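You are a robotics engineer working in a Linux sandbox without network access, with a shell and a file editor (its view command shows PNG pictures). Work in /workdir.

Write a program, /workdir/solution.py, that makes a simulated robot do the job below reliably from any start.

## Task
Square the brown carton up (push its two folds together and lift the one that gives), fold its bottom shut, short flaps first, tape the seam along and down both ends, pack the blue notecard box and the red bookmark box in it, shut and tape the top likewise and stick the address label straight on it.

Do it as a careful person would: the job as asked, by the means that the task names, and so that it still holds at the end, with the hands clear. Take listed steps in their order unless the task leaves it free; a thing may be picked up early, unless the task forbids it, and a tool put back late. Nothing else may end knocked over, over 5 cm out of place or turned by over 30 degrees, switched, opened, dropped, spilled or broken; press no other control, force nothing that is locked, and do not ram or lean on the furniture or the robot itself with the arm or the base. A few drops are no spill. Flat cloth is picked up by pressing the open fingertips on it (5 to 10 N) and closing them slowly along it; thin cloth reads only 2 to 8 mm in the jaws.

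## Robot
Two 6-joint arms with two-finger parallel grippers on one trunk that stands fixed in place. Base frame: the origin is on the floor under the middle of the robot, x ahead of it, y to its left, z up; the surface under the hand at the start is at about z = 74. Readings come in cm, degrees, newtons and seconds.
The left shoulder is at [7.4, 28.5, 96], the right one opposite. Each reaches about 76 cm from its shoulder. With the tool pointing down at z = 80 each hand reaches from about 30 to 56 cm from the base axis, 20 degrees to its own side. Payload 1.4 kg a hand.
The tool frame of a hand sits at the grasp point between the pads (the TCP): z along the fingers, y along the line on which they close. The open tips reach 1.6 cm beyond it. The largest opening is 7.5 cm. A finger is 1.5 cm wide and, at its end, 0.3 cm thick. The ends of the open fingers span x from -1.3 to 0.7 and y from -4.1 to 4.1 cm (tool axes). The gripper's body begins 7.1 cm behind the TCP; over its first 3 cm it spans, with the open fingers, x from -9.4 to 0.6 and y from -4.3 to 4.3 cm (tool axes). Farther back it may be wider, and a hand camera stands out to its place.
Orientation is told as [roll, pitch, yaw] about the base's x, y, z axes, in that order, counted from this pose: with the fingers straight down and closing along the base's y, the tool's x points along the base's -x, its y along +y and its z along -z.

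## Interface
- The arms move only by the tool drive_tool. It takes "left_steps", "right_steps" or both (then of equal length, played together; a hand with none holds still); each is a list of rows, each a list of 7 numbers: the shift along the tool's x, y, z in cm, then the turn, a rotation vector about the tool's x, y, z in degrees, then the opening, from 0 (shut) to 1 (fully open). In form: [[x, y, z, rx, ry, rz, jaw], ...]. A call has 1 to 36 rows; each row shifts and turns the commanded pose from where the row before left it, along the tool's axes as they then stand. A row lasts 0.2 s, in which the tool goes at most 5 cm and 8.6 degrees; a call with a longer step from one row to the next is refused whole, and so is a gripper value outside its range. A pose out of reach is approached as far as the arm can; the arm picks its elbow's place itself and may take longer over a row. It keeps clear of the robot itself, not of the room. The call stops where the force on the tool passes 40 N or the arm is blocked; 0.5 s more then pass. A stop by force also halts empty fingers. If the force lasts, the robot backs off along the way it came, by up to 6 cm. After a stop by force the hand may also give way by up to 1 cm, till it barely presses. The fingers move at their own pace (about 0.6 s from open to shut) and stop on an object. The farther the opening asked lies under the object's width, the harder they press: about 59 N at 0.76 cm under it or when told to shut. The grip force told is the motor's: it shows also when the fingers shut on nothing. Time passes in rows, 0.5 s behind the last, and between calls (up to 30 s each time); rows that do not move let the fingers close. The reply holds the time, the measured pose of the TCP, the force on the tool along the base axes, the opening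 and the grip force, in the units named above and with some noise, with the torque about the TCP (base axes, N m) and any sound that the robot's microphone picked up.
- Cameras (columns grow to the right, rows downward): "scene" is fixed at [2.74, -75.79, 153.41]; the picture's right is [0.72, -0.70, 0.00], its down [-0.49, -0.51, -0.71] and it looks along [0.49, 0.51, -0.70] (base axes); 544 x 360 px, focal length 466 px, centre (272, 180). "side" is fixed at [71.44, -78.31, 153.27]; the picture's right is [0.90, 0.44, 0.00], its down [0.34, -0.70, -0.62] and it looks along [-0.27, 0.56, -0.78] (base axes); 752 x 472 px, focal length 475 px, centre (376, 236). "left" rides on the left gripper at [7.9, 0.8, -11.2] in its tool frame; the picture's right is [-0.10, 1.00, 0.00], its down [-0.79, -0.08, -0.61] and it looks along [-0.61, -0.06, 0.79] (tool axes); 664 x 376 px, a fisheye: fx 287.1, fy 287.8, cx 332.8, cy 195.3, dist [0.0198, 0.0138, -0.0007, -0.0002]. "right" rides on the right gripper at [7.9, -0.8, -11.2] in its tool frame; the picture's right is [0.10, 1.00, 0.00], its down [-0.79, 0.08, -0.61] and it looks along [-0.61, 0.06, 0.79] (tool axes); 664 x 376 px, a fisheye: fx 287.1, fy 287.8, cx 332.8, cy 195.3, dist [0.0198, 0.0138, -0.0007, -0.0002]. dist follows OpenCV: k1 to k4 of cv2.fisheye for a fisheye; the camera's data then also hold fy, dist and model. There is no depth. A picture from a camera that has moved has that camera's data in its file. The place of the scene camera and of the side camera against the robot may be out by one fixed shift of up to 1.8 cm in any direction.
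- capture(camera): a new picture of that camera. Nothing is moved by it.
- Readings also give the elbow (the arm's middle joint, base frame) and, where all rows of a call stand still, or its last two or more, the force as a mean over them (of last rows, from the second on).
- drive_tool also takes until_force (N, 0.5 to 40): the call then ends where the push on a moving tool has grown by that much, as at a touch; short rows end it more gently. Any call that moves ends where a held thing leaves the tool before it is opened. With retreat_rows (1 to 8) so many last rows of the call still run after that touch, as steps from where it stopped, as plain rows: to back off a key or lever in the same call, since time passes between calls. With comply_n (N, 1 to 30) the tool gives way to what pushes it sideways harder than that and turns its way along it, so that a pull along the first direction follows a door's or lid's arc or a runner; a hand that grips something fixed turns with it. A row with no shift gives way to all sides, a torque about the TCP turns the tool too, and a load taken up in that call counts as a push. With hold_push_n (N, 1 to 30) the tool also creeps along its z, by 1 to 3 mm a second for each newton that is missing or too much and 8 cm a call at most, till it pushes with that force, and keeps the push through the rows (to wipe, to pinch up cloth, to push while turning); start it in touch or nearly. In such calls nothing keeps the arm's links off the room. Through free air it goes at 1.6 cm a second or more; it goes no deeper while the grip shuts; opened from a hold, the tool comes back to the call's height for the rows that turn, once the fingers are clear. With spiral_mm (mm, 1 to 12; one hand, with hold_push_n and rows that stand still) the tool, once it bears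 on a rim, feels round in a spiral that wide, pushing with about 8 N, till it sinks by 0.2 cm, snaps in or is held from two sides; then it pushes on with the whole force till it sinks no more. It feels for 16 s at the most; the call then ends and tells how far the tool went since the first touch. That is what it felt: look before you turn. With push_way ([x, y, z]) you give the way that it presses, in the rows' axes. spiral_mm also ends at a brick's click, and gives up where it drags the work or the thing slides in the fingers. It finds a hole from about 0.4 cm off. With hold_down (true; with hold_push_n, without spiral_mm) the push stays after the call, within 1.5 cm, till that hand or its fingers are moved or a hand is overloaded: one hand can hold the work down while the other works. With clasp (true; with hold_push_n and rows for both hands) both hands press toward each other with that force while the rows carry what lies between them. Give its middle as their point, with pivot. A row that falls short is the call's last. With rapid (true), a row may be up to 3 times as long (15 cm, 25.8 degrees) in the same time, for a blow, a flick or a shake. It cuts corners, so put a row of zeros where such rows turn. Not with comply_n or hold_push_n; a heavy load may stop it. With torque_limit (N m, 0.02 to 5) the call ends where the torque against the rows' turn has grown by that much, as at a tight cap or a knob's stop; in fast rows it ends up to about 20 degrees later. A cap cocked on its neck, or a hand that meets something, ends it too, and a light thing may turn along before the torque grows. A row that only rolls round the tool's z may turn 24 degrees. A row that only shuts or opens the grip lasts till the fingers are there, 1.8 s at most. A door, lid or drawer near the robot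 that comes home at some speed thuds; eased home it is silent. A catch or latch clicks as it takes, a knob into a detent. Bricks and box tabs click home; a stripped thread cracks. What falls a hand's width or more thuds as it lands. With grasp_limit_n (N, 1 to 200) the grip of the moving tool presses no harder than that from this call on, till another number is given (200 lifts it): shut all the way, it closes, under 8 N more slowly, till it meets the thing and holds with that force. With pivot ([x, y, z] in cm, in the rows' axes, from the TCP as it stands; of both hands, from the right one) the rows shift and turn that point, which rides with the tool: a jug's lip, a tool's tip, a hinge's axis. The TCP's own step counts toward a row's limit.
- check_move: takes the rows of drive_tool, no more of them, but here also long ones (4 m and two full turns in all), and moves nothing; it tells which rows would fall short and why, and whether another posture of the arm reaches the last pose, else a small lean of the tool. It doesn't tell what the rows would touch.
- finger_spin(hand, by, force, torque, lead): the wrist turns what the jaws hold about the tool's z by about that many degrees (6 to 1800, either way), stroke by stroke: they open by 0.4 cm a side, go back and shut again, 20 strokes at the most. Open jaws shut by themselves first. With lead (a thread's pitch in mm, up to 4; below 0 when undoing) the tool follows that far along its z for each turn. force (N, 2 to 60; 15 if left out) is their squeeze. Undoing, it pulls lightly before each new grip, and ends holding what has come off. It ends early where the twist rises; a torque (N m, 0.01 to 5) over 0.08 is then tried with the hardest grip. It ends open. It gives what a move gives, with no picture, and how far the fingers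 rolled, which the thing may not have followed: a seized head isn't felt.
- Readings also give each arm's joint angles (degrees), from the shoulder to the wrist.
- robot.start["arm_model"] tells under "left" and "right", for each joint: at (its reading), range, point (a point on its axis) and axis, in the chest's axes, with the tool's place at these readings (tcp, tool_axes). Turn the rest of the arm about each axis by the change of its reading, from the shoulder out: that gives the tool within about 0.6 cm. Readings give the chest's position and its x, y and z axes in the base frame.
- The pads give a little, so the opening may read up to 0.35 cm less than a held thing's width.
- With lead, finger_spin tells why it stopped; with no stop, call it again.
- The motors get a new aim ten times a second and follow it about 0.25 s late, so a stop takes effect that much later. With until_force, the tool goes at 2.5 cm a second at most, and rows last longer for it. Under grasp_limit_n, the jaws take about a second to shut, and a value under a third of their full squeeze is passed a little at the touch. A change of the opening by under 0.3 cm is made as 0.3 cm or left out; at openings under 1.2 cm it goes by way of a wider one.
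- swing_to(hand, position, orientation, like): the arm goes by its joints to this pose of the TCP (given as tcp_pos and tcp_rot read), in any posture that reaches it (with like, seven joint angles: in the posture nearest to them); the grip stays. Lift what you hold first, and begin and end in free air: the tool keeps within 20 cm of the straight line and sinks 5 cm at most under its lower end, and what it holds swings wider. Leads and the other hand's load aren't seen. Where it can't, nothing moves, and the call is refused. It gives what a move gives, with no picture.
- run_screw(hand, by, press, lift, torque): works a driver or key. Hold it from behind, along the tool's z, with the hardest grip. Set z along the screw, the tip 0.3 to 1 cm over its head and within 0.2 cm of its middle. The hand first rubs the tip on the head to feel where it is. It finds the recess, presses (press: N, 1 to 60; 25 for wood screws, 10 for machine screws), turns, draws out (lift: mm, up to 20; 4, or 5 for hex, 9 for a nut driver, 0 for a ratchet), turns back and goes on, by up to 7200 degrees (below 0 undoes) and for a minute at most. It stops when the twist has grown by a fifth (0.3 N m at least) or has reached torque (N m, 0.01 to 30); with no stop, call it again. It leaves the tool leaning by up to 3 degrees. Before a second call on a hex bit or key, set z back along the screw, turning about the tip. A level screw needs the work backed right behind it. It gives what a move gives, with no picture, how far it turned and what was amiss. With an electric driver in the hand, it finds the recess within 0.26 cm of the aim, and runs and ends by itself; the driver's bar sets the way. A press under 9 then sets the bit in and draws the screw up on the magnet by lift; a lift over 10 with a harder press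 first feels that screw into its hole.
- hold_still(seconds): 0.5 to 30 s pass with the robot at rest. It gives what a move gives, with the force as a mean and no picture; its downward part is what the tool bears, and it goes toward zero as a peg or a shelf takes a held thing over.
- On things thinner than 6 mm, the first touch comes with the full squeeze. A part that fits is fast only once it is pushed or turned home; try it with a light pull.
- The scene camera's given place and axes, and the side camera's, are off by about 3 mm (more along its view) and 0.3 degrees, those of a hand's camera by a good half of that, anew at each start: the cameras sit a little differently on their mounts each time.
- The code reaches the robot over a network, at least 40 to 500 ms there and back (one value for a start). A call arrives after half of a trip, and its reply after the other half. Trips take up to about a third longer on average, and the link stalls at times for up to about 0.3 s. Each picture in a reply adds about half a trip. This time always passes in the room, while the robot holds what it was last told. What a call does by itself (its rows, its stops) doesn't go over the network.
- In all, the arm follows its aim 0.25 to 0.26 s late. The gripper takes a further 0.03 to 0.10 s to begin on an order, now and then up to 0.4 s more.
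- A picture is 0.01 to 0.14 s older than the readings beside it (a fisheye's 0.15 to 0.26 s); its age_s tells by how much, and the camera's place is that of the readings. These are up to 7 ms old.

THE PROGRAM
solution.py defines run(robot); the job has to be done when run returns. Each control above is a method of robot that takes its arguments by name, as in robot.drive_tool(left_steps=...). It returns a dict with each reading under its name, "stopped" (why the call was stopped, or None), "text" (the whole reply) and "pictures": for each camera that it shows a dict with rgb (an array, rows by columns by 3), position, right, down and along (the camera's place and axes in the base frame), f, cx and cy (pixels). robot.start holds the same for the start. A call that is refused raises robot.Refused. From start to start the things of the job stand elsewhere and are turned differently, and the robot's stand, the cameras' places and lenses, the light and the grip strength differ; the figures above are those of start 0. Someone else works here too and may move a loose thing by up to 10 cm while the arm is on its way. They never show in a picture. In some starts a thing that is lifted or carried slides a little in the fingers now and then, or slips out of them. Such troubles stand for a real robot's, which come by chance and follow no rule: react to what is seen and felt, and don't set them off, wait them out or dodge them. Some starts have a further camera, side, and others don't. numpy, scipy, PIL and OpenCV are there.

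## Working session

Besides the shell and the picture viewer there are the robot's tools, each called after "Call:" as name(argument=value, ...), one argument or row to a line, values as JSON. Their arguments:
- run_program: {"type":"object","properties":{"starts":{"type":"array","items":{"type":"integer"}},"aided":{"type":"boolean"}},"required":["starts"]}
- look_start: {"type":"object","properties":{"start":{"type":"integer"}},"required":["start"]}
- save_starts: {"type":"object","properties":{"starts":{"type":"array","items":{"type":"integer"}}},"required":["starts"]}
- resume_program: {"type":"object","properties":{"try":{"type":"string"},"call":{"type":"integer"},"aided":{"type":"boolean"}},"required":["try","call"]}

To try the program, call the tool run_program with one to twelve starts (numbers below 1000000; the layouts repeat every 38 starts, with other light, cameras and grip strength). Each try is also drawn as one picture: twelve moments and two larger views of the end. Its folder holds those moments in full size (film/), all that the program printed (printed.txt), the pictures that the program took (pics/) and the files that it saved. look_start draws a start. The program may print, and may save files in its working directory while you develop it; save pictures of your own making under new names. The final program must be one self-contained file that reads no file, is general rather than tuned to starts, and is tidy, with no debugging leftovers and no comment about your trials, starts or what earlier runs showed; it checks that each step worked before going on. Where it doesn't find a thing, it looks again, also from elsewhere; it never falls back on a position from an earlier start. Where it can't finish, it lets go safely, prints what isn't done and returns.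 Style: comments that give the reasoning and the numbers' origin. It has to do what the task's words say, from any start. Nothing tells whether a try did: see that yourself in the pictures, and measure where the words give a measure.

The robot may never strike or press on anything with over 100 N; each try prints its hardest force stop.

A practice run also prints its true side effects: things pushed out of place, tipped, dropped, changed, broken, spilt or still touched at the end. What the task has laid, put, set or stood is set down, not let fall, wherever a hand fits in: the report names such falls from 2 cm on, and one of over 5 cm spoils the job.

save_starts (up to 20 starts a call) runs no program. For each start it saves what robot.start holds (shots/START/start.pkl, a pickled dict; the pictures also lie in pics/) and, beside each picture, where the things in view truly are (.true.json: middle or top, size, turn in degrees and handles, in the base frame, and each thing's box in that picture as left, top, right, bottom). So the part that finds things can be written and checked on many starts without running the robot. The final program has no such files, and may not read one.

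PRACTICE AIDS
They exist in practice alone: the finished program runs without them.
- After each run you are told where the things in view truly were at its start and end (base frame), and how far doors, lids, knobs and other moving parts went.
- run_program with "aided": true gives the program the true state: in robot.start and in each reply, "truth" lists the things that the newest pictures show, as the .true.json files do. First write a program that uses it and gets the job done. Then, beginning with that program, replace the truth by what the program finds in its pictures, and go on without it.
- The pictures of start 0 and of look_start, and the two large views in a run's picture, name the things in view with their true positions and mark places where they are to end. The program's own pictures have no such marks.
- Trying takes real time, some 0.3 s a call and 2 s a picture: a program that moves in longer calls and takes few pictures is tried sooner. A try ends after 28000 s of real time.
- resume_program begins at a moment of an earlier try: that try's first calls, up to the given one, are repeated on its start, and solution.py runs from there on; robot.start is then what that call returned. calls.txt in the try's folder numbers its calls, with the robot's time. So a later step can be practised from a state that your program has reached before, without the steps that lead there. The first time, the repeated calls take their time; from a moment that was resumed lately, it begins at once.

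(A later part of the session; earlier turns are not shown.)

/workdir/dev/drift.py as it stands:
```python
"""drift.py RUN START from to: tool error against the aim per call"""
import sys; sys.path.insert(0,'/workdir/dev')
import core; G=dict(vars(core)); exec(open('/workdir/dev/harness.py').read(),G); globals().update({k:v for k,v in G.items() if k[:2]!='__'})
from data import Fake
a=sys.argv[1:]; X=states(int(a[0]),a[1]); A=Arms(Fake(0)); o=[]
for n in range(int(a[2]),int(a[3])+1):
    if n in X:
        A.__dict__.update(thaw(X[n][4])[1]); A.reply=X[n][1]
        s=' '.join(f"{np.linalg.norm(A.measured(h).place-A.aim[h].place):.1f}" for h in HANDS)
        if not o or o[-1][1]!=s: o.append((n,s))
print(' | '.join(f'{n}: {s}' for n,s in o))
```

```bash
cd /workdir && cat src/75_turn.py src/77_pack.py src/80_label.py; cat dev/harness.py
```

```text
# ---------------------------------------------------------------- turning the carton over

# Ways to set a hand against an end wall: its slant off the wall's normal, the side that it comes
# from (0: the shut end, 90: the near long wall), and its roll. In all, the idle finger clears the carton.
CLASPS = [(*way, roll) for way in ((40, 60), (40, 75), (40, 45), (50, 60), (50, 75), (30, 60), (30, 75), (30, 45),
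                                   (30, 20), (30, 0), (40, 0)) for roll in (90, 270)]
# The wrists follow the tipping carton only this far. The table then turns it on between the pads.
FOLLOWED = 60


def clasping(carton, hand, style, force=0.0, off=0.0):
    """Only the pads have much friction, so the open jaws straddle the corner and one pad's edge presses."""
    (slant, around, roll), (d, n, u) = style, carton.turn.T
    around += max(0, np.degrees(np.arccos(min(1, u[2]))) - FOLLOWED)
    out, whence = d if hand == "left" else -d, u * cos(around) + n * sin(around)
    turn = axes(-out * cos(slant) - whence * sin(slant), whence) @ turned(Z * roll)
    pad = -np.sign(whence @ turn[:, 1]) * OPENING / 2 * Y
    point = carton.place + 4 * n + out * ((LENGTH + CARD) / 2 + off)
    return replace(tips_at(point - turn @ pad, turn, 1, -force * out), contact=TIP + pad)


def clasp_style(work, hand, poses):
    def rate(style):
        way = [clasping(pose, hand, style) for pose in poses]
        ends = [clasping(pose, hand, style, off=2.5) for pose in (poses[0], poses[-1])]
        return min(work.ease(without=["carton"], **{hand: way + ends}), work.ease(poses[0], **{hand: way[0]}))

    return roomiest(CLASPS, rate)


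def room_to_clasp(work, poses):
    room = min(work.gap_round(pose) + 1.5 + max(0, 1 - work.gap_round(poses[0])) for pose in poses[1:])
    for hand in HANDS[::-1]:
        if room > -1:
            room = min(room, clasp_style(work, hand, poses)[1])
    return room


def clasp(work, poses):
    """Take the carton between both hands through the poses."""
    arms, styles = work.arms, {hand: clasp_style(work, hand, poses)[0] for hand in HANDS}

    def both(carton, *how):
        return {hand: clasping(carton, hand, styles[hand], *how) for hand in HANDS}

    work.travel(**both(poses[0], 0, 2.5))
    # It weighs 1 N; 8 N gives friction to spare and leaves the walls flat.
    arms.move(step=1, **together([both(poses[0], force) for force in (0, 8)]))
    arms.move(step=1, turn=3, **together([both(pose, 8) for pose in poses]))
    arms.move(step=1, **together([both(poses[-1]), both(poses[-1], 0, 2.5)]))
    work.note(poses[-1])


def laying(standing):
    """The carton on its way from standing on its open flaps to lying with them towards the robot.

    It is turned in the air, set on the far flap's edge, and laid over that edge.
    """
    way = [standing]
    for angle, away, clear in ((0, 0, 1.5), (15, 0, 1.5), (30, -1, 1.5), (45, -2, 1.5), (FOLLOWED, -3, 0.5),
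                               (70, -1, 0), (80, 1, 0), (90, 3, -0.2)):
        pose = tipped(standing.place + away * level(standing.yaw - 90), standing.yaw, angle - 90, 90)
        way.append(replace(pose, upper=SHUT,
                           place=pose.place + (TABLE + clear - np.concatenate(replace(pose, upper=SHUT).parts())[:, 2].min()) * Z))
    return way


def slide(work, what, spots, rate):
    """Slide the standing carton between both hands to the nearest of the spots that suits."""
    def room_at(place):
        room = min(work.over_table(place.box().corners()) + 2, work.gap_round(place) + 1)
        room = min(room, rate(place)) if room > -1 else room
        return min(room, room_to_clasp(work, sliding(carton, place)) + 0.5) if room > -1 else room

    carton = work.carton
    spots = sorted(spots, key=lambda s: np.linalg.norm([*(s[:2] - carton.place[:2]), 0.1 * wrap(s[2] - carton.yaw)]))
    clasp(work, sliding(carton, choose(what, (laid(carton, *spot) for spot in spots), room_at)))
    work.inspect()


def lay_down(work):
    """Slide the carton to where both hands can tip it over and one can then raise it, and tip it."""
    def rate(standing):
        way = laying(standing)
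        room = room_to_clasp(work, way)
        return room if room < -1 else min(room, roomiest(
            PINCHES, lambda pinch: work.ease(way[-1], **{pinch[0]: taking_long(way[-1], pinch)}))[1])

    for enough in (1.5, 0.5):
        if rate(work.carton) < enough:
            slide(work, "tip the carton over", product(work.edge + np.arange(9, 28, 3), range(-22, 0, 4), (95, 85, 105)), rate)
    standing = work.carton
    clasp(work, laying(standing))
    check(work.inspect(otherwise=[standing]).turn[2, 1] > 0.9, "the carton has not tipped over")


# ---------------------------------------------------------------- packing

def lowering(carton, thing):
    """The left hand's aims from above the flaps to the thing's place beside a long wall.

    From its body to its camera the hand is 19.8 cm long, with 20.6 between the short flaps. So the
    body goes in first, and moves up to its flap before the camera follows. High up, the fingers
    tilt away from the shoulder for reach; low down, they lean out to keep the body off the wall.
    """
    (d, n, _), (width, _, height) = carton.turn.T, thing.size
    side, away = n if thing.name == GOODS[0].name else -n, level(heading(carton.place - BELIEVED["left"].place))
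    # The floor is two layers of card.
    place = vec(*carton.place[:2], TABLE + 2 * CARD + height + 0.4)
    return [Aim(place + up * Z + along * d + share * (5.8 - width / 2) * side,
                turned(cross(tilt * away + 8 * share * side, Z)) @ axes(-Z, d), 0)
            for up, along, share, tilt in ((21, 0, 0, 25), (12, 1, 0, 15), (7, 1.2, 0.3, 5), (4.5, 1.2, 0.5, 0),
                                           (2.8, -0.8, 1, 0), (0, -0.8, 1, 0))]


def packing_places(work):
    """Places for the open carton at which it can be packed and its short flaps taken, the best first."""
    def room(carton):
        supposed = work.supposing(carton)
        tests = (lambda: 2 * work.over_table(carton.box().corners()) + 2,
                 lambda: work.gap_round(carton),
                 *(partial(work.ease, without=["carton"], left=lowering(carton, good)) for good in GOODS),
                 *(lambda good=good: box_grip(supposed, work.things[good.name])[1] for good in GOODS),
                 *(lambda hand=hand: short_style(work, hand, carton, carton)[1] + 1 for hand in HANDS))
        return least(tests)

    spots = sorted(product(work.edge + np.arange(7, 24, 2), range(-16, 6, 2), (100, 112, 88)),
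                   key=lambda s: np.linalg.norm((vec(s) - (38, -6, 100)) * (1, 1, 0.2)))
    return best_first((standing_carton(spot[:2], spot[2], False) for spot in spots), room)


def box_grip(work, thing):
    return roomiest(box_grips(thing, [0]), partial(ease_of_grip, work, "left", thing))


def lies_inside(work, good):
    """Whether a look from above shows the box's colour over half of its own area of the carton's floor."""
    carton = work.carton
    floor = np.stack(np.broadcast_arrays(*np.ix_(np.arange(-10, 10, 0.25), np.arange(-6.7, 6.7, 0.25)), -2), axis=-1)
    for hand in HANDS:
        for view in work.look_at(hand, carton.place, 32, tilts=(0, 10)):
            colours, free = view.sample(carton.place + floor @ carton.turn.T)
            if (free * (colour_classes(colours, view)[good.material] > 0.8)).sum() / 16 > 0.25 * good.size[:2].prod():
                return True
    return False


def pack(work, good):
    arms, name = work.arms, good.name
    grip = pick(work, "left", name, lambda thing: box_grip(work, thing)[0])
    thing, way = work.things[name], lowering(work.carton, good)
    arms.move(step=1, left=grip.aim(thing).shifted(5 * Z))
    work.travel(name, left=way[0])
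    arms.move(step=1.2, left=way)
    check(arms.measured("left").place[2] < way[-1].place[2] + 1, f"the {name} does not go down into the carton")
    work.unload("left")
    jaw = (grip.width + 0.8) / OPENING
    arms.grip("left", jaw, grasp_limit_n=200)
    arms.move(step=1.5, left=[replace(aim, jaw=jaw) for aim in way[::-1]])
    check(lies_inside(work, good), f"the {name} is not in the carton")
    del work.things[name]


# ---------------------------------------------------------------- the label

# The label sticks 2.3 cm out of its feeder; the fingertips take this much of that.
BITE = 1.4
# Ways to pinch it: how steeply the fingers come down, their slant in its plane, and the roll.
AT_LABEL = list(product((35, 45), (-25, 0, -50, -70, 25), (90, -90)))
# As the leaflet shows it: the label's middle lies this far from the seam, on the near flap.
BESIDE_SEAM = 3.5


def label_from(end, towards, pitch):
    """The label with its held end at a point, running towards a heading and dipping by the pitch."""
    turn = turned(Z * (towards - 90)) @ turned(-X * pitch)
    return replace(LABEL, place=end + turn[:, 1] * LABEL.size[1] / 2, turn=turn)


def held_end(label):
    return label.place - label.turn[:, 1] * LABEL.size[1] / 2


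def label_grip(style):
    turn = pointing(90 + style[1], 90, style[2])
    return Grip((BITE - LABEL.size[1] / 2) * Y - turn @ TIP, turn, 0.4, 0)


def peeling(label, style):
    """Aims for: before the label and astride it; pinching it and peeling it up off the feeder.

    Its first 3.2 cm bend up into line with the fingers, so the hand rises as they shut.
    """
    grip, pitch, towards = label_grip(style), style[0], wrap(label.yaw + 90, 180)
    end = label.place - LABEL.size[1] / 2 * level(towards)
    steps = ((BITE * sin(pitch), 0), (3.2 * sin(pitch), 3.2 - 3.2 * cos(pitch)), (4, 0.8), (7, 2), (12, 2))
    astride, *lifted = (grip.aim(label_from(end + up * Z + ahead * level(towards), towards, pitch))
                        for up, ahead in steps)
    astride.jaw = grip.opening
    return [astride.shifted(-4 * level(towards + style[1])), astride], lifted


def sticking(carton, grip, up, jaw=0):
    """The label's held end that far over its place."""
    end = top_of(carton) + carton.turn @ vec(LABEL.size[1] / 2, BESIDE_SEAM, up)
    return grip.aim(label_from(end, carton.yaw + 180, 35), jaw)


def dabbing(carton, slant, along, across=0.0, force=0.0, up=0.0):
    """The right fingertips, 3 cm apart, on the label."""
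    point = top_of(carton) + carton.turn @ vec(along, BESIDE_SEAM + across, up)
    return tips_at(point, pointing(carton.yaw + slant, 30), 0.4, -force * Z)


def label_style(work):
    """The best ways for the left hand to take the label and the right one to press it on, and the room left."""
    carton, label = work.carton, work.things[LABEL.name]

    def rate(choice):
        style, slant = choice
        return least((lambda: work.ease(work.things[FEEDER.name], label, left=chain(*peeling(label, style))),
                      lambda: work.ease(carton, left=[sticking(carton, label_grip(style), up) for up in (12, 2)],
                                        right=dabbing(carton, slant, -3))))

    return roomiest(product(AT_LABEL, (-20, -40)), rate)


def label_in_hand(work, grip):
    """The grip as the cameras show it. The label may have turned between the pads, and it droops a little."""
    tool = work.arms.measured("left")
    held = grip.held(LABEL, tool)

    def bent(change):
        turn = held.turn @ turned(Z * change[2]) @ turned(-X * (6 + change[3]))
        return replace(held, place=held_end(held) + held.turn @ (*change[:2], 0) + turn[:, 1] * LABEL.size[1] / 2, turn=turn)

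    views = work.look_at("right", held.place, 25, facing=held.turn[:, 2]) + work.picture(*work.eyes.fixed)
    found = work.fit(held, views, bent, (0.4, 0.4, 3, 4))
    check(found, "the label is not in the left hand")
    turn = axes(held.turn[:, 2], found.turn[:, 0])
    return grip.showing(replace(held, place=held_end(found) + turn[:, 1] * LABEL.size[1] / 2, turn=turn), tool)


def stick_label(work):
    arms = work.arms
    label = work.things[LABEL.name]
    work.note(feeder_under(work.find(label, work.look_at("left", label.place, 25) + work.picture(*work.eyes.fixed))))
    if label_style(work)[1] < 0.8:
        slide(work, "take the label", product(work.edge + np.arange(8, 28, 3), range(-34, -8, 4), (128, 115, 100)),
              lambda carton: label_style(work.supposing(carton))[1])
    carton, ((style, slant), room) = work.carton, label_style(work)
    check(room > -1, "there is no room to take the label")
    (before, astride), (pinched, *lifted) = peeling(work.things[LABEL.name], style)
    work.rest("right")
    work.travel(left=before)
    arms.move(step=1, left=astride)
    arms.move(step=0.4, left=pinched)
    arms.move(step=1, left=lifted)
    # It hangs 7 cm below the fingers and its glue must touch nothing on the way.
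    grip = label_grip(style)
    arms.load["left"] = replace(grip.load(LABEL), weight=0)
    carry(work, "left", LABEL.name, [lifted[-1].towards(sticking(carton, grip, 14), k) for k in np.linspace(0, 1, 12)])
    arms.load["left"] = Load()
    grip = label_in_hand(work, grip)
    del work.things[LABEL.name]
    # The far end lands first and is pressed on; the held end then slides off the lower finger.
    arms.move(step=1, left=sticking(carton, grip, 3))
    work.travel(right=dabbing(carton, slant, -3, up=5))
    arms.move(step=1, right=[dabbing(carton, slant, -3, force=force) for force in (0, 6)])
    arms.move(step=1, left=sticking(carton, grip, 2))
    arms.grip("left", 0.25)
    arms.move(step=1, left=sticking(carton, grip, 3.2, 0.25).shifted(4 * level(carton.yaw)))
    work.rest("left")
    # The pads grip so well that a wipe would drag the carton along, so the label is dabbed down.
    for along in np.linspace(-3.8, 3.8, 6):
        arms.move(step=1, right=replace(arms.aim["right"], force=np.zeros(3)).shifted(1.5 * Z))
        arms.move(step=1, right=[dabbing(carton, slant, along, up=1.5), dabbing(carton, slant, along, force=6)])
    arms.move(right=dabbing(carton, slant, 3.8, up=6))


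def check_label(work):
    carton = work.inspect()
    label = label_from(top_of(carton) + carton.turn @ vec(LABEL.size[1] / 2, BESIDE_SEAM, 0), carton.yaw + 180, 0)
    views = work.look_at("right", label.place, 22)
    found = best_fit([Sight(view, label.place, 9, "white", work.table) for view in views], label.slid, vec(1, 1, 4))
    print("label", found.place - label.place, wrap(found.yaw - label.yaw))
# ================= dev harness (never part of the final program) =================
import sys,os,glob,pickle,dataclasses,time
sys.path.insert(0,'/workdir/dev')
import lib
np.set_printoptions(precision=2,suppress=True,linewidth=170)
LIVE=os.getcwd().startswith('/workdir/runs')
def freeze(o):
    if dataclasses.is_dataclass(o) or isinstance(o,View): return ('__dc__',type(o).__name__,freeze(vars(o)))
    if isinstance(o,dict): return {k:freeze(v) for k,v in o.items()}
    if isinstance(o,(list,tuple)): return type(o)(freeze(v) for v in o)
    return o
def thaw(o):
    if isinstance(o,tuple) and len(o)==3 and isinstance(o[0],str) and o[0]=='__dc__':
        c=globals()[o[1]]; x=c.__new__(c); x.__dict__.update(thaw(o[2])); return x
    if isinstance(o,dict): return {k:thaw(v) for k,v in o.items()}
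    if isinstance(o,(list,tuple)): return type(o)(thaw(v) for v in o)
    return o
def state(w):
    cut=lambda o,*k:{n:v for n,v in vars(o).items() if n not in k}
    return freeze((cut(w,'robot','arms','eyes'),cut(w.arms,'robot','reply','random'),cut(w.eyes,'robot','arms')))
class Spy:
    def __init__(s,robot):
        s.robot=robot; s.start=robot.start; s.Refused=robot.Refused; s.T={}; s.work=None; s.r=robot.start; s.n=0; s.off=np.zeros(3); s.note(robot.start)
    def note(s,r):
        for t in r.get('truth',[]) or []: s.T[t['name']]=t
        if 't' in r: s.r=r
        if LIVE and s.work:
            with open('states.pkl','ab') as f: pickle.dump((s.n,{k:v for k,v in s.r.items() if k not in('pictures','text','truth')},s.T,s.off,state(s.work)),f)
        if r.get('stopped'): print(f'   #{s.n} STOP',r['stopped'])
        if LIVE and r.get('heard'): print(f'   #{s.n} HEARD',r['heard'])
        for k in r:
            if 'reach' in k or 'short' in k: print(f'   #{s.n} SHORT',k,r[k])
        return r
    def __getattr__(s,n):
        def call(**kw): r=getattr(s.robot,n)(**kw); s.n+=1; return s.note(r)
        return call
def states(run,start='*'):
    o={}
    with open(glob.glob(f'/workdir/runs/{run:03d}_start{start}')[0]+'/states.pkl','rb') as f:
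        while True:
            try: x=pickle.load(f); o[x[0]]=x
            except EOFError: return o
def begin(robot,run=None,call=None,start='*'):
    global S,ARMS,W
    if LIVE: sys.stdout=open('log.txt','w',buffering=1)
    S=Spy(robot)
    if run is None: W=Work(S)
    else:
        S.n,r,T,S.off,stt=states(run,start)[call]; S.T={**T,**S.T}
        if not LIVE: robot.resume(r,thaw(stt)[1]['command']); S.start=S.r=robot.start
        W=Work.__new__(Work); W.robot=S; W.arms=Arms(S); W.eyes=Eyes.__new__(Eyes); W.eyes.robot,W.eyes.arms=S,W.arms
        for o,d in zip((W,W.arms,W.eyes),thaw(stt)): o.__dict__.update(d)
    S.work=W; ARMS=W.arms
    take=W.eyes.take
    def keep(c):
        v=take(c)
        if LIVE and W.table is not None:
            os.makedirs('views',exist_ok=True); d={k:x for k,x in vars(v).items() if k!='rgb'}; d['hidden']=np.packbits(v.hidden); d['rgb']=cv2.imencode('.png',v.rgb)[1]
            pickle.dump(d,open(f'views/{S.n:04d}_{c}.pkl','wb'))
        return v
    Eyes.take_=getattr(Eyes,'take_',Eyes.take); take=lambda c:Eyes.take_(W.eyes,c); Eyes.take=lambda s,c:keep(c)
    return W
def mark(tag):
    S.note({}); print(f"== {tag}: call {S.n} t={S.r['t']:.0f} cpu={time.process_time():.0f}")
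def cap(*cs):
    if not LIVE: return
    return [W.eyes.take(c) for c in cs if c in HANDS or c in W.eyes.fixed]
def f1(v): return '['+' '.join(f'{x:.1f}' for x in v)+']'
NAMES={'tape gun':'red tape gun','label':'address label'}
def offset():
    S.off=np.mean([W.things[n].place-S.T[NAMES.get(n,n)]['centre'] for n in(GUN.name,GOODS[0].name,GOODS[1].name) if NAMES.get(n,n) in S.T] or [np.zeros(3)],axis=0)*(1,1,0); print('offset',f1(S.off))
def tr(n):
    t=S.T.get(NAMES.get(n,n)); k=W.things[n]
    if t: print('  ',n,'believed',f1(k.place),f'{k.yaw:.0f}','true',f1(vec(t['centre'])+S.off),t.get('yaw'),'tilt',t.get('tilt'))
def tframe():
    """truth: centre, long axis d (right->left wall), n (front->back), u (bottom->top)"""
    g=lambda n:vec(S.T['brown carton '+n]['centre'])+S.off
    L,R=g('left wall'),g('right wall'); c=(L+R)/2
    return c,unit(L-R),unit(g('back wall')-c),-unit(S.T['brown carton back wall']['axis'])
def ang(n): return S.T['brown carton '+n]['now']
def st(tag='',hands=HANDS,carton=True):
    o=f'#{S.n} {tag}'
    if carton and 'brown carton right wall' in S.T and 'brown carton left wall' in S.T and 'brown carton back wall' in S.T:
        c,d,n,u=tframe(); g=lambda n:f"{S.T.get('brown carton '+n,{}).get('now',np.nan):.0f}"
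        o+=f" c{f1(c)} hd{heading(d):.0f} dz{d[2]:.2f} th{np.degrees(np.arctan2(-u[2],u@np.cross(d,Z))):.0f} sh{g('left wall')} B:"+','.join(g(w+' bottom flap') for w in('left','right','front','back'))+' T:'+','.join(g(w+' top flap') for w in('left','right','front','back'))
    for h in([hands] if isinstance(hands,str) else hands):
        m=ARMS.measured(h)
        o+=f" {h[0].upper()} e{f1(m.tip-ARMS.aim[h].tip)} F{f1(push(h))} w{S.r[h+'_grip_width']:.1f}"
    print(o)
def bel():
    k=W.carton; print('   believed',f1(k.place),f'hd{k.yaw:.0f} corner{k.corner:.0f}',k.upper.round(),k.lower.round())
def push(h):
    """force that the tool exerts at its tip, from how far the joints trail the command"""
    m,c=ARMS.reading(h),ARMS.command[h]; q=joints_for(BELIEVED[h],m.place,m.turn); P=Posture(BELIEVED[h],q)
    tau=(joints_for(BELIEVED[h],c.place,c.turn)-q)*STIFFNESS
    J=vec([P.torques(e,m.place+m.turn@ARMS.aim[h].contact) for e in np.eye(3)]).T; w=1/vec(100,100,100,30,30,30)
    return np.linalg.lstsq(J*w[:,None],tau*w,rcond=None)[0]
def trace(hands=HANDS):
    """log the state after every call of Arms.move"""
    Arms.move_=getattr(Arms,'move_',Arms.move)
    def move(s,*a,**k):
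        r=Arms.move_(s,*a,**k)
        if hands and sys._getframe(1).f_code.co_name!='travel': st(sys._getframe(1).f_code.co_name[:8],[h for h in hands if h in k])
        return r
    Arms.move=move
def tapes(): print('  ',[{k:v for k,v in t.items() if k!='box'} for n,t in S.T.items() if 'tape' in n and n!='red tape gun'])
def why(w,*T,loads=None,without=(),**ways):
    """what limits Work.ease"""
    a=w.arms; o=[]; B=[]; touched=[t.name for t in T]+list(without)
    names=['trunk','mast','wallx','wally']+[n for n in w.things if n not in touched]; boxes=list(TRUNK)+w.boxes('table',*touched)
    near=[('table',w.table)]+[(t.name,t.box()) for t in T]
    for h,way in ways.items():
        way=way if isinstance(way,list) else [way]; q=vec([a.joints(h,x) for x in way]); s=np.minimum(q-LOWEST,HIGHEST-q); i,j=np.unravel_index(s.argmin(),s.shape); o.append((s.min()/4,f'{h[0]}J{j+1}={q[i,j]:.0f}@{i}'))
        c,r=a.balls(h,q,max(x.jaw or 0 for x in way),(loads or {}).get(h)); B.append((c,r))
        for n,b in zip(names,boxes):
            g=b.distance(c)-r
            if n in('trunk','mast'): g[:,:2]=99
            i,j=np.unravel_index(g.argmin(),g.shape); o.append((g.min(),f'{h[0]}b{j}-{n[:7]}@{i}'))
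        for n,b in near:
            g=b.distance(c[:,:ABOVE_FINGERS])-r[:ABOVE_FINGERS]+2; i,j=np.unravel_index(g.argmin(),g.shape); o.append((g.min(),f'{h[0]}b{j}~{n[:7]}@{i}'))
    if len(B)==2: g=gap_between(*B); o.append((g.min(),f'twin@{g.argmin()}'))
    return ' '.join(f'{t}:{v:.1f}' for v,t in sorted(o)[:2])
def gun():
    """true roller against the true carton: along, across, up, lean"""
    t=S.T.get('red tape gun')
    if not LIVE or not t or 'brown carton right wall' not in S.T: return
    k=TAPING.held(GUN,ARMS.measured('right')); c,d,n,u=tframe(); d=d*np.sign(d@level(W.carton.yaw)); F=np.c_[d,np.cross(Z,d),Z]; r=k.place+k.turn@ROLLER
    print('      roller',f1((r-c-4.97*Z)@F),f'lean{np.degrees(np.arctan2(-k.turn[:,0]@d,-k.turn[2,0])):.0f}','gun true-believed',f1((vec(t['centre'])+S.off-k.place)@F))
def s2(tag=''):
    if not LIVE: return
    c,d,n,u=tframe(); print(f'#{S.n}',tag,f'c{f1(c)} hd{heading(d):.0f} dz{d[2]*21:.1f} th{np.degrees(np.arctan2(-u[2],u@np.cross(d,Z))):.0f}')
def job(robot,run=None,call=None,start='*',first=0,last=99):
    """the steps first..last with marks"""
    w=begin(robot,run,call,start); inspect=Work.inspect; match=Work.match; M=[]
    def spy(s,*a,**k):
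        M.clear(); r=inspect(s,*a,**k)
        if LIVE: print(f'   #{S.n} seen',f1(r.place),f'hd{r.yaw:.0f} c{r.corner:.0f}',r.upper.round().astype(int),f'm{M[-1]:.2f}'+('!'*(len(M)>3)),truth())
        return r
    def spy2(s,*a): M.append(match(s,*a)); return M[-1]
    Work.inspect=spy; Work.match=spy2
    carry0=carry
    def carry1(work,hand,name,way):
        q=vec([work.arms.joints(hand,a) for a in way[1:]]); e=min(slack(q).min()/4,work.arms.clearance(hand,q,work.boxes(name)).min())
        if e<=0.5: print(f'> #{S.n} carry {name[:4]} by travel {e:.1f}',why(work,without=[name],**{hand:way[1:]}))
        carry0(work,hand,name,way)
    globals()['carry']=carry1
    for k,(what,step,*a) in enumerate(STEPS):
        if not first<=k<=last: continue
        try: persist(w,step,*a,tries=4 if LIVE else 1)
        except Failed as e: print(f'Not done {k} {what}: {e} #{S.n}'); break
        if k==0 and LIVE: offset()
        mark(f'{k} {step.__name__}')
    if last==99 and LIVE: free_hands(w)
def truth():
    try: c,d,n,u=tframe()
    except KeyError: return ''
    g=lambda n:f"{S.T.get('brown carton '+n,{}).get('now',np.nan):.0f}"
    return f"| {f1(c)} hd{heading(d):.0f} sh{g('left wall')} B:"+','.join(g(w+' bottom flap') for w in('left','right','front','back'))+' T:'+','.join(g(w+' top flap') for w in('left','right','front','back'))
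```

```bash
cd /workdir && cat src/20_eyes.py src/30_shapes.py
```

```text
# ---------------------------------------------------------------- the cameras

class View:
    """A picture with its camera's place, axes (right, down, along) and lens."""

    def __init__(self, camera, picture):
        self.camera = camera
        self.rgb = picture["rgb"]
        self.place = vec(picture["position"])
        self.turn = Rotation.from_matrix(np.c_[picture["right"], picture["down"], picture["along"]]).as_matrix()
        self.focal = vec(picture["f"], picture.get("fy", picture["f"]))
        self.middle = vec(picture["cx"], picture["cy"])
        self.bend = [*picture["dist"][::-1], 1] if picture.get("model") == "fisheye" else None
        # Pixels that show the robot itself or what it holds.
        self.hidden = np.zeros(self.rgb.shape[:2], np.uint8)
        self.joints = None
        self.table_tint, self.table_light = np.zeros(3), 4.6

    def pixels(self, points):
        p = (points - self.place) @ self.turn
        if self.bend is None:
            return self.middle + self.focal * p[..., :2] / np.maximum(p[..., 2:], 1e-3)
        across = np.linalg.norm(p[..., :2], axis=-1, keepdims=True) + 1e-9
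        angle = np.arctan2(across, p[..., 2:])
        return self.middle + self.focal * p[..., :2] / across * angle * np.polyval(self.bend, angle ** 2)

    def sample(self, points):
        """The colours seen at a grid of points, and where the view of them is free."""
        at = self.pixels(points).astype(np.float32)
        colours = cv2.remap(self.rgb.astype(np.float32), at, None, cv2.INTER_LINEAR)
        free = cv2.remap(1 - self.hidden.astype(np.float32), at, None, cv2.INTER_LINEAR) > 0.99
        rays = points - self.place
        # A fisheye's picture ends in a black rim some 62 degrees off its axis.
        return colours, free & (rays @ self.turn[:, 2] > cos(60) * np.linalg.norm(rays, axis=-1))

    def hide(self, centres, radii):
        around = np.arange(0, 360, 24)[:, None]
        for centre, radius in zip(centres, radii):
            ray = centre - self.place
            far = np.linalg.norm(ray)
            if far > radius + 0.3 and ray @ self.turn[:, 2] > 0:
                a, b, _ = axes(ray, self.turn[:, 0] + 1e-3).T
                rim = centre + (a * cos(around) + b * sin(around)) * radius / np.sqrt(1 - (radius / far) ** 2)
                cv2.fillPoly(self.hidden, [np.clip(self.pixels(rim), -3000, 3000).astype(np.int32)], 1)


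class Eyes:
    """Takes pictures and puts their cameras where they truly are."""

    def __init__(self, robot, arms):
        self.robot, self.arms = robot, arms
        pictures = robot.start["pictures"]
        self.fixed = [camera for camera in ("scene", "side") if camera in pictures]
        # Each camera's place and axes, as told and as found: in its tool's frame, or else the room's.
        self.told = {}
        for camera in (*HANDS, *self.fixed):
            view = View(camera, pictures.get(camera) or robot.capture(camera=camera)["pictures"][camera])
            tool = arms.reading(camera) if camera in HANDS else Aim(np.zeros(3), np.eye(3))
            self.told[camera] = ((view.place - tool.place) @ tool.turn, tool.turn.T @ view.turn)
        self.seat = dict(self.told)

    def take(self, camera):
        view = View(camera, self.robot.capture(camera=camera)["pictures"][camera])
        if camera in HANDS:
            place, turn = self.told[camera]
            turn = view.turn @ turn.T
            view.joints = self.arms.bent_joints(camera, Aim(view.place - turn @ place, turn))
        self.locate(view)
        for hand in HANDS:
            own = hand == camera
            joints = view.joints if own else self.arms.joints(hand, self.arms.measured(hand))
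            centres, radii = self.arms.balls(hand, joints, self.arms.reading(hand).jaw)
            view.hide(centres, radii + (0.35 if own else 1.2))
        table_in(view)
        return view

    def locate(self, view):
        view.place, view.turn = self.seat[view.camera]
        if view.camera in HANDS:
            tool = Posture(self.arms.mount[view.camera], view.joints)
            view.place, view.turn = tool.place + tool.turn @ view.place, tool.turn @ view.turn


def tint_and_light(colours):
    """Log colour split into a part that shade does not change and the brightness."""
    logs = np.log(colours + 6)
    light = logs.mean(axis=-1)
    return logs - light[..., None], light


# ---------------------------------------------------------------- calibration

# The readings of the arms are off by some degrees a joint, which puts the fingers centimetres
# from where they are believed to be. The table's mottled top serves as a target: the same spot,
# seen from many postures, has to come out at the same place.
PER_CM = 3
PLAN = np.stack(np.broadcast_arrays(*np.ix_(np.arange(14, 96, 1 / PER_CM), np.arange(-78, 54, 1 / PER_CM)),
                                    TABLE), axis=-1)
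# Postures of the right arm (the left one mirrors them) in which each joint takes widely different
# angles while the camera looks at the table and the hand stays 15 cm above it.
SURVEY = vec((-25, 6, 84, 75, -18, -6), (-26, -26, 147, -3, 31, -86), (-24, -12, 130, 48, 70, -1),
             (-19, 18, 116, 65, 53, 100), (3, 24, 68, 73, -11, 67), (34, 42, 43, 69, 5, -102),
             (55, 22, 111, 61, -45, -96), (63, 21, 115, 27, -74, -61))
MIRROR = {"left": vec(-1, 1, 1, 1, -1, -1), "right": np.ones(6)}


def table_in(view):
    """On the plan's grid: the brightness seen and where that is bare table. Notes the table's colour."""
    colours, free = view.sample(PLAN)
    rays = PLAN - view.place
    free &= -rays[..., 2] > 0.4 * np.linalg.norm(rays, axis=-1)
    tint, light = tint_and_light(colours)
    grey = free & (np.abs(tint).max(axis=-1) < 0.25) & (light > 3) & (light < 5.3)
    if grey.sum() < 300:
        return light, np.zeros_like(grey)
    view.table_tint, view.table_light = np.median(tint[grey], axis=0), np.median(light[grey])
    bare = free & (np.abs(tint - view.table_tint).max(axis=-1) < 0.1) & (np.abs(light - view.table_light) < 0.6)
    return light, cv2.erode(bare.astype(np.uint8), np.ones((5, 5), np.uint8)) > 0


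def mottling(view):
    light, bare = table_in(view)
    bare = bare.astype(np.float32)
    fine, coarse = (cv2.GaussianBlur(light * bare, (0, 0), cm * PER_CM)
                    / (cv2.GaussianBlur(bare, (0, 0), cm * PER_CM) + 1e-4) for cm in (0.25, 1.2))
    return np.clip(fine - coarse, -0.07, 0.07) * bare, bare


def same_spots(first, second, reach):
    """Pairs of places on the plan at which two pictures show the same 8 cm patch of table."""
    half, reach, pitch = 4 * PER_CM, int(reach * PER_CM), 5 * PER_CM
    size = 2 * half + 1
    shared = np.minimum(*(cv2.blur(bare, (size, size)) for _, bare in (first, second))) > 0.85
    first, second = np.pad(first[0], half), np.pad(second[0], half + reach)
    pairs = []
    for i, j in np.argwhere(shared[::pitch, ::pitch]) * pitch:
        likeness = cv2.matchTemplate(second[i:i + size + 2 * reach, j:j + size + 2 * reach],
                                     first[i:i + size, j:j + size], cv2.TM_CCOEFF_NORMED)
        a, b = np.unravel_index(likeness.argmax(), likeness.shape)
        if likeness[a, b] > 0.65 and 0 < a < 2 * reach and 0 < b < 2 * reach:
            low, top, high = np.c_[likeness[a - 1:a + 2, b], likeness[a, b - 1:b + 2]]
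            peak = vec(a, b) - reach + (high - low) / (2 * (2 * top - low - high) + 1e-9)
            pairs.append((PLAN[i, j], PLAN[i, j] + np.r_[peak, 0] / PER_CM))
    return vec(pairs).reshape(-1, 2, 3)


def calibrate(eyes, views):
    """Find the arms' mounts and the cameras' seats. Returns the matches and their median error."""
    cameras = [*HANDS, *eyes.fixed]
    # Expected errors in cm and degrees. An arm: joint offsets, shoulder's place, its lean.
    # A camera: place and turn. Each picture's joints may have some play of their own.
    spread = [[3] * 6 + [0.7] * 3 + [1] * 2] * 2 + [[0.15] * 3 + [0.2] * 3] * 2
    spread += [[1] * 3 + [0.3] * 3] * len(eyes.fixed) + [[0.08] * 6 * len(views)]
    cuts, spread = np.cumsum([len(s) for s in spread])[:-1], np.concatenate(spread)

    def placed(guess):
        parts = np.split(guess * spread, cuts)
        for hand, e in zip(HANDS, parts):
            eyes.arms.mount[hand] = Mount(BELIEVED[hand].place + e[6:9], turned([*e[9:], 0]), e[:6])
        places, turns = np.zeros((len(views), 3)), np.zeros((len(views), 3, 3))
        for camera, e in zip(cameras, parts[2:]):
            place, turn = eyes.seat[camera] = eyes.told[camera][0] + e[:3], turned(e[3:]) @ eyes.told[camera][1]
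            own = [k for k, view in enumerate(views) if view.camera == camera]
            if camera in HANDS:
                tool = Posture(eyes.arms.mount[camera],
                               vec([views[k].joints for k in own]) + parts[-1].reshape(-1, 6)[own])
                place, turn = tool.place + tool.turn @ place, tool.turn @ turn
            places[own], turns[own] = place, turn
        return places, turns

    def misses(guess):
        places, turns = placed(guess)
        directions = np.einsum("nkij,nkj->nki", turns[pairs], rays)
        stretch = (TABLE - places[pairs][..., 2]) / directions[..., 2]
        spots = places[pairs] + directions * stretch[..., None]
        # Divided by the stretch, or the fit would gain by shrinking the whole scene.
        return (spots[:, 0, :2] - spots[:, 1, :2]) / stretch.mean(axis=1)[:, None]

    def costs(guess):
        e = misses(guess) / tolerance
        return np.r_[(e / (1 + (e ** 2).sum(axis=1, keepdims=True) / 2) ** 0.4).ravel(), guess]

    guess = np.zeros(len(spread))
    for reach, tolerance in ((8, 1), (3, 0.25), (1.2, 0.07)):
        patterns = [mottling(view) for view in views]
        pairs, rays = [], []
        for i, j in combinations(range(len(views)), 2):
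            spots = same_spots(patterns[i], patterns[j], reach)
            if len(spots) >= 3:
                pairs += [(i, j)] * len(spots)
                rays += [[(spot - views[k].place) @ views[k].turn for spot, k in zip(two, (i, j))]
                         for two in spots]
        if len(pairs) < 30:
            return len(pairs), np.inf
        pairs, rays = np.array(pairs), vec(rays)
        guess = least_squares(costs, guess, max_nfev=20).x
        for view, place, turn in zip(views, *placed(guess)):
            view.place, view.turn = place, turn
    return len(pairs), np.median(np.abs(misses(guess)))

# ---------------------------------------------------------------- shapes in pictures

def above(value, edge, soft=0.04):
    return np.clip((value - edge) / (2 * soft) + 0.5, 0, 1)


def colour_classes(colours, view):
    """How well each pixel fits each material, from 0 to 1.

    The table is neutral grey, so its colour in the same picture takes out the lamp and the camera.
    The edges lie midway between the materials' log colour ratios.
    """
    tint, light = tint_and_light(colours)
    tint, light = tint - view.table_tint, light - view.table_light
    redder, yellower = tint[..., 0] - tint[..., 1], tint[..., 1] - tint[..., 2]
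    red = above(redder, 0.25, 0.08) * above(0.55 * redder, yellower)
    card = above(yellower, 0.15) * above(yellower, 0.9 * redder)
    roll = above(yellower, 0.45, 0.1)
    blue = above(-redder - yellower, 0.2, 0.06)
    white = above(light, 0.45, 0.1) * above(0.14, np.abs(yellower)) * above(0.3, np.abs(redder))
    # Glare turns any material white, and the small boxes have white in their print.
    return {"card": np.maximum(card, 0.5 * white), "gun": np.max([red, roll, 0.65 * white], axis=0), "white": white,
            "blue": np.maximum(blue, 0.75 * white), "red": np.maximum(red, 0.75 * white)}


class Sight:
    """What one picture says about a thing: a cut-out around it, each pixel for it or against it."""

    def __init__(self, view, centre, radius, material, table, others=()):
        ray = centre - view.place
        far = np.linalg.norm(ray)
        slope = min(1.4, radius / np.sqrt(max(far ** 2 - radius ** 2, 1)))
        self.place, self.turn = view.place, axes(ray, view.turn[:, 0] + 1e-3)
        self.focal = min(1.3 * view.focal[0], 130 / slope)
        self.half = int(self.focal * slope)
        steps = np.arange(-self.half, self.half + 1) / self.focal
        self.rays = np.stack(np.broadcast_arrays(steps, steps[:, None], 1), axis=-1) @ self.turn.T
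        self.colours, free = view.sample(self.place + self.rays)
        for other in others:
            free &= self.cover(other.parts()) == 0
        votes = 2 * colour_classes(self.colours, view)[material] - 1
        # Beyond the table the room may have any colour, so there a match proves nothing.
        behind = self.place + self.rays * (TABLE - self.place[2]) / np.minimum(self.rays[..., 2:], -1e-3)
        votes = np.where(table.distance(behind) < 0.1, votes, np.minimum(votes, 0))
        self.votes = (votes * free).astype(np.float32)
        # A pixel's area at the thing, with the sharper picture counting for more.
        self.weight = far / self.focal

    def cover(self, parts):
        mask = np.zeros(self.rays.shape[:2], np.uint8)
        p = (np.concatenate(parts) - self.place) @ self.turn
        pixels = (16 * (self.half + self.focal * p[:, :2] / np.maximum(p[:, 2:], 1))).astype(np.int32)
        first = 0
        for part in parts:
            cv2.fillConvexPoly(mask, cv2.convexHull(pixels[first:first + len(part)]), 1, cv2.LINE_8, 4)
            first += len(part)
        return mask

    def score(self, parts):
        return self.weight * float(np.vdot(self.votes, self.cover(parts)))


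def agreement(sights, parts):
    """From -1 to 1, how far the pixels inside the outline show the thing, and the share seen at all."""
    masks = [sight.cover(parts) for sight in sights]
    seen = sum(s.weight * np.abs(s.votes[m > 0]).sum() for s, m in zip(sights, masks))
    whole = sum(s.weight * m.sum() for s, m in zip(sights, masks))
    return sum(sight.score(parts) for sight in sights) / (seen + 1), seen / (whole + 1)


def best_fit(sights, shape, spread):
    """The changes to a shape, expected to be about as large as spread, that suit the pictures best.

    An evolution strategy: try a cloud of changes, then move and reshape the cloud towards the best.
    """
    random, size = np.random.default_rng(0), len(spread)
    middle, cloud = np.zeros(size), np.eye(size)
    for _ in range(14 + 2 * size):
        tries = random.multivariate_normal(middle, cloud, 16 + 4 * size)
        scores = []
        for one in tries:
            parts = shape(one * spread).parts()
            scores.append(sum(sight.score(parts) for sight in sights) - 0.5 * one @ one)
        best = tries[np.argsort(scores)[-4 - size:]] - middle
        middle, cloud = middle + best.mean(axis=0), 0.4 * cloud + 0.6 * best.T @ best / len(best)
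    return shape(middle * spread)


def block(x, y, z):
    """The corners of a block between those limits."""
    return vec([(a, b, c) for a in x for b in y for c in z])


def drum(x, y, z, radius):
    return vec([(x + radius * cos(a), y + radius * sin(a), c) for a in range(0, 360, 20) for c in z])


@dataclass
class Thing:
    """A rigid thing: its outline as convex parts, and the box around it, in its own frame."""
    name: str
    material: str
    size: np.ndarray
    outline: list
    place: np.ndarray = field(default_factory=lambda: np.zeros(3))
    turn: np.ndarray = field(default_factory=lambda: np.eye(3))

    def parts(self):
        return [self.place + part @ self.turn.T for part in self.outline]

    def box(self):
        return Box(self.place, self.turn, self.size / 2)

    def slid(self, change):
        return replace(self, place=self.place + (*change[:2], 0), turn=turned(Z * change[2]) @ self.turn)

    @property
    def yaw(self):
        return heading(self.turn[:, 0])


def brick(name, material, size, height=None):
    size = vec(size)
    return Thing(name, material, size, [block(*np.outer(size, (-0.5, 0.5)))],
                 Z * (TABLE + (height or size[2] / 2)))


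def plan_votes(views, material, height, table):
    """On a 1 cm grid at that height: how far the pictures agree that the material is there."""
    grid = PLAN[::PER_CM, ::PER_CM] * (1, 1, 0) + Z * height
    total, count = np.zeros(grid.shape[:2]), np.zeros(grid.shape[:2])
    for view in views:
        colours, free = view.sample(grid)
        rays = grid - view.place
        weight = free * np.maximum(-rays[..., 2] / np.linalg.norm(rays, axis=-1) - 0.3, 0)
        total += weight * (2 * colour_classes(colours, view)[material] - 1)
        count += weight
    votes = (total / (count + 0.05)).astype(np.float32)
    return grid, np.where(table.distance(PLAN[::PER_CM, ::PER_CM]) < 0.1, votes, np.minimum(votes, 0))


def search_plan(views, thing, table, others=()):
    """The place and turn, to about 1 cm and 5 degrees, at which the thing's plan fits best."""
    grid, votes = plan_votes(views, thing.material, thing.place[2], table)
    for other in others:
        for part in other.parts():
            corners = np.round(part[:, 1::-1] - grid[0, 0, 1::-1]).astype(np.int32)
            cv2.fillConvexPoly(votes, cv2.convexHull(corners), -0.5)
    half = int(max(np.linalg.norm(part[:, :2] - thing.place[:2], axis=1).max() for part in thing.parts())) + 3
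    best = (-np.inf, None)
    for yaw in range(0, 360, 6):
        inside = np.zeros((2 * half + 1,) * 2, np.uint8)
        for part in thing.slid((0, 0, yaw)).parts():
            corners = np.round(part[:, 1::-1] - thing.place[1::-1] + half).astype(np.int32)
            cv2.fillConvexPoly(inside, cv2.convexHull(corners), 1)
        # The rim around it must not be of the same colour, or any larger patch would do.
        rim = cv2.dilate(inside, np.ones((5, 5), np.uint8)) - inside
        fit = cv2.filter2D(votes, -1, inside / inside.sum() - 0.5 * rim / rim.sum(),
                           borderType=cv2.BORDER_CONSTANT)
        at = np.unravel_index(fit.argmax(), fit.shape)
        if fit[at] > best[0]:
            best = (fit[at], thing.slid((*(grid[at] - thing.place)[:2], yaw)))
    return best[1]


# ---------------------------------------------------------------- the things of the job

# Sizes are those of the things themselves. The carton: between the middles of its walls.
LENGTH, WIDTH, HEIGHT, CARD = 21.0, 14.4, 9.6, 0.35
# Per wall (two short, two long): its flaps' creases from mid-height, their length and width.
CREASE, FLAP, FLAP_WIDTH = vec(4.4, 4.4, 4.8, 4.8), vec(7.2, 7.2, 7.4, 7.4), vec(13.4, 13.4, 20.4, 20.4)


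@dataclass
class Carton:
    """The axes run along the long walls, across them, and through the tube to its upper end.

    Walls and flaps are counted: short at +x, short at -x, long at +y, long at -y.
    A flap is at 0 degrees in line with its wall and at 90 when shut.
    """
    place: np.ndarray
    turn: np.ndarray
    corner: float = 90.0
    upper: np.ndarray = field(default_factory=lambda: np.zeros(4))
    lower: np.ndarray = field(default_factory=lambda: np.zeros(4))
    name = "carton"
    material = "card"

    def walls(self):
        """Each wall's middle, the direction along it and its inward normal."""
        d, n, _ = self.turn.T
        short, out = n * sin(self.corner) - d * cos(self.corner), d * sin(self.corner) + n * cos(self.corner)
        middles = self.place + vec(d * LENGTH, -d * LENGTH, short * WIDTH, -short * WIDTH) / 2
        return middles, vec(short, short, d, d), vec(-out, out, -n, n)

    def parts(self):
        middles, along, inward = self.walls()
        u = self.turn[:, 2]
        plates = [(middles, along * vec(WIDTH, WIDTH, LENGTH, LENGTH)[:, None], CREASE[:, None] * 2 * u, inward)]
        for end, angles in ((u, self.upper[:, None]), (-u, self.lower[:, None])):
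            reach = (end * cos(angles) + inward * sin(angles)) * FLAP[:, None]
            plates.append((middles + CREASE[:, None] * end + reach / 2, along * FLAP_WIDTH[:, None], reach,
                           inward * cos(angles) - end * sin(angles)))
        signs = block((-0.5, 0.5), (-0.5, 0.5), (-CARD / 2, CARD / 2))
        return [part for centres, *edges in plates for part in centres[:, None] + signs @ np.stack(edges, axis=1)]

    def hinge(self, k):
        """The middle of an upper flap's crease, and the way in which it folds."""
        middles, _, inward = self.walls()
        return middles[k] + CREASE[k] * self.turn[:, 2], inward[k]

    def box(self):
        corners = (np.concatenate(self.parts()) - self.place) @ self.turn
        low, high = corners.min(axis=0), corners.max(axis=0)
        return Box(self.place + self.turn @ (low + high) / 2, self.turn, (high - low) / 2)

    def slid(self, change):
        return replace(self, place=self.place + (*change[:2], 0), turn=turned(Z * change[2]) @ self.turn)

    def bent(self, change):
        """Slid, with its corner angle changed, and the upper flaps if the change goes on."""
        corner = self.corner + change[3]
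        rise = self.turn[2, 1] * WIDTH / 2 * (sin(corner) - sin(self.corner))
        return replace(self, place=self.place + rise * Z, corner=corner,
                       upper=self.upper + (change[4:] if len(change) > 4 else 0)).slid(change)

    @property
    def yaw(self):
        return heading(self.turn[:, 0])


def lying_carton(place, yaw, corner):
    """The tube on one of its long walls."""
    d = level(yaw)
    return Carton(vec(*place[:2], TABLE + CARD / 2 + WIDTH / 2 * sin(corner)), np.c_[d, Z, cross(d, Z)], corner)


def standing_carton(place, yaw, on_flaps):
    """The tube on end: on its open flaps, or on its shut bottom."""
    if on_flaps:
        return Carton(vec(*place[:2], TABLE + CREASE[2] + FLAP[2]), turned(Z * yaw))
    return Carton(vec(*place[:2], TABLE + CREASE[2] + CARD / 2), turned(Z * yaw), lower=SHUT)


SHUT = np.full(4, 90.0)
# Two layers of card with a little air between them.
FLAT = 3.5
GOODS = (brick("blue notecard box", "blue", (5.4, 9.6, 3.2)), brick("red bookmark box", "red", (4.6, 12, 2.6)))
LABEL = brick("label", "white", (6.4, 9.6, 0.02), height=7.5)
FEEDER = brick("label feeder", None, (12, 11.8, 7.5))
# The leaflet leans back on a stand; its white lower margin is what is looked for.
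LEAFLET_FOOT = brick("leaflet", "white", (1.5, 42, 1.5))
GUN = Thing("tape gun", "gun", vec(30.7, 12.5, 5.8),
            [drum(3.75, 0.85, (-2.35, 2.45), 5.4), block((-15.25, -3), (-2.8, -0.6), (-1.75, 1.75))], Z * (TABLE + 2.9))
```

```bash
cd /workdir && ./lg 87:2 | cut -c1-260 | head -60; python3 dev/drift.py 87 2 205 240
```

```text
--- 087_start2
offset [0.6 -0.1 0]
 =0@56 =1@74 =2@74
 #110 seen [40.1 -9.8 81.2] hd73 c77 [0 0 0 0] m1.00 | [39.9 -9.9 81.5] hd72 sh78
 =3@110
 #127 seen [41.0 -14.1 86.2] hd129 c109 [0 0 0 0] m0.99 | [40.9 -14.2 86.1] hd129 sh70 B:0,-0,0,-9 T:-0,0,1,-0
 =4@127
 #148 seen [41.0 -14.3 86.2] hd128 c94 [96 88 1 -9] m0.99 | [41.0 -14.3 86.1] hd127 sh87 B:87,79,1,-10 T:-0,0,0,1
 =5@148
 #178 seen [40.5 -14.2 86.2] hd127 c93 [85 87 46 48] m0.96 | [40.5 -14.3 86.1] hd126 sh88 B:88,88,48,48 T:-0,0,1,1
 =6@178
 #218 SHORT right hand out of reach, approached as far as the arm can row 2 (row 2: the arm would meet the other arm; short by 0.7 cm and 0 degrees)
 #247 seen [37.6 -10.9 86.2] hd130 c92 [90 90 90 90] m1.00 | [37.5 -11.1 86.1] hd129 sh88
 =7@256
Trying again: the right hand finds no free way to [ 29 -20 104]
 #263 SHORT left hand out of reach, approached as far as the arm can row 1 (row 1: joint 4 at its end (1 is at the shoulder); short by 0.6 cm and 1.0 degrees)
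 #283 seen [50.8 2.5 81.1] hd121 c95 [90 90 90 90] m0.86! | [50.8 2.3 81.6] hd124 sh88 T:-1,0,2,1
 =8@283
 #299 seen [36.6 -4.0 79.0] hd99 c89 [0 0 0 0] m0.99 | [36.5 -4.2 79.0] hd98 sh88 T:-1,0,-3,1
 =9@299 =10@320 =11@340
 #362 seen [45.2 -14.1 79.0] hd126 c89 [88 79 -2 -5] m0.95 | [45.2 -14.2 79.0] hd126 sh88 T:81,74,-3,1
 =12@362
 #392 seen [41.6 -15.8 79.0] hd126 c90 [86 95 0 45] m0.94 | [41.6 -15.9 79.0] hd125 sh90 T:87,86,48,1
Trying again: a long flap has sprung back
 #428 seen [40.3 -16.8 79.0] hd125 c90 [79 69 0 45] m0.94 | [40.4 -16.8 79.0] hd124 sh90 T:87,86,49,1
Trying again: a long flap has sprung back
 #464 seen [39.0 -17.6 79.0] hd124 c91 [91 84 -1 48] m0.95 | [39.0 -17.7 79.0] hd123 sh90 T:87,87,50,1
Trying again: a long flap has sprung back
 #500 seen [37.6 -18.7 79.0] hd124 c91 [78 83 -1 48] m0.94 | [37.6 -18.8 79.0] hd123 sh90 T:87,87,51,1
Not done 13 folding the top's long flaps: a long flap has sprung back #500
205: 1.0 0.4 | 206: 0.9 0.3 | 207: 0.7 0.5 | 208: 0.7 0.2 | 209: 0.7 0.4 | 210: 0.7 0.6 | 211: 0.4 0.6 | 212: 0.3 0.6 | 213: 0.2 0.6 | 214: 0.2 0.5 | 215: 0.2 0.4 | 216: 0.2 0.7 | 217: 0.2 0.4 | 218: 0.2 1.5 | 219: 0.5 2.1 | 220: 0.5 2.3 | 221: 0.5 4.1 | 222: 0.6 2.9 | 223: 0.6 2.0 | 224: 0.6 2.2 | 226: 0.6 2.1 | 227: 3.2 2.4 | 228: 3.2 0.7 | 229: 3.2 0.6 | 235: 3.2 0.9 | 236: 3.2 0.8 | 237: 3.2 0.7 | 239: 7.4 0.6
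```

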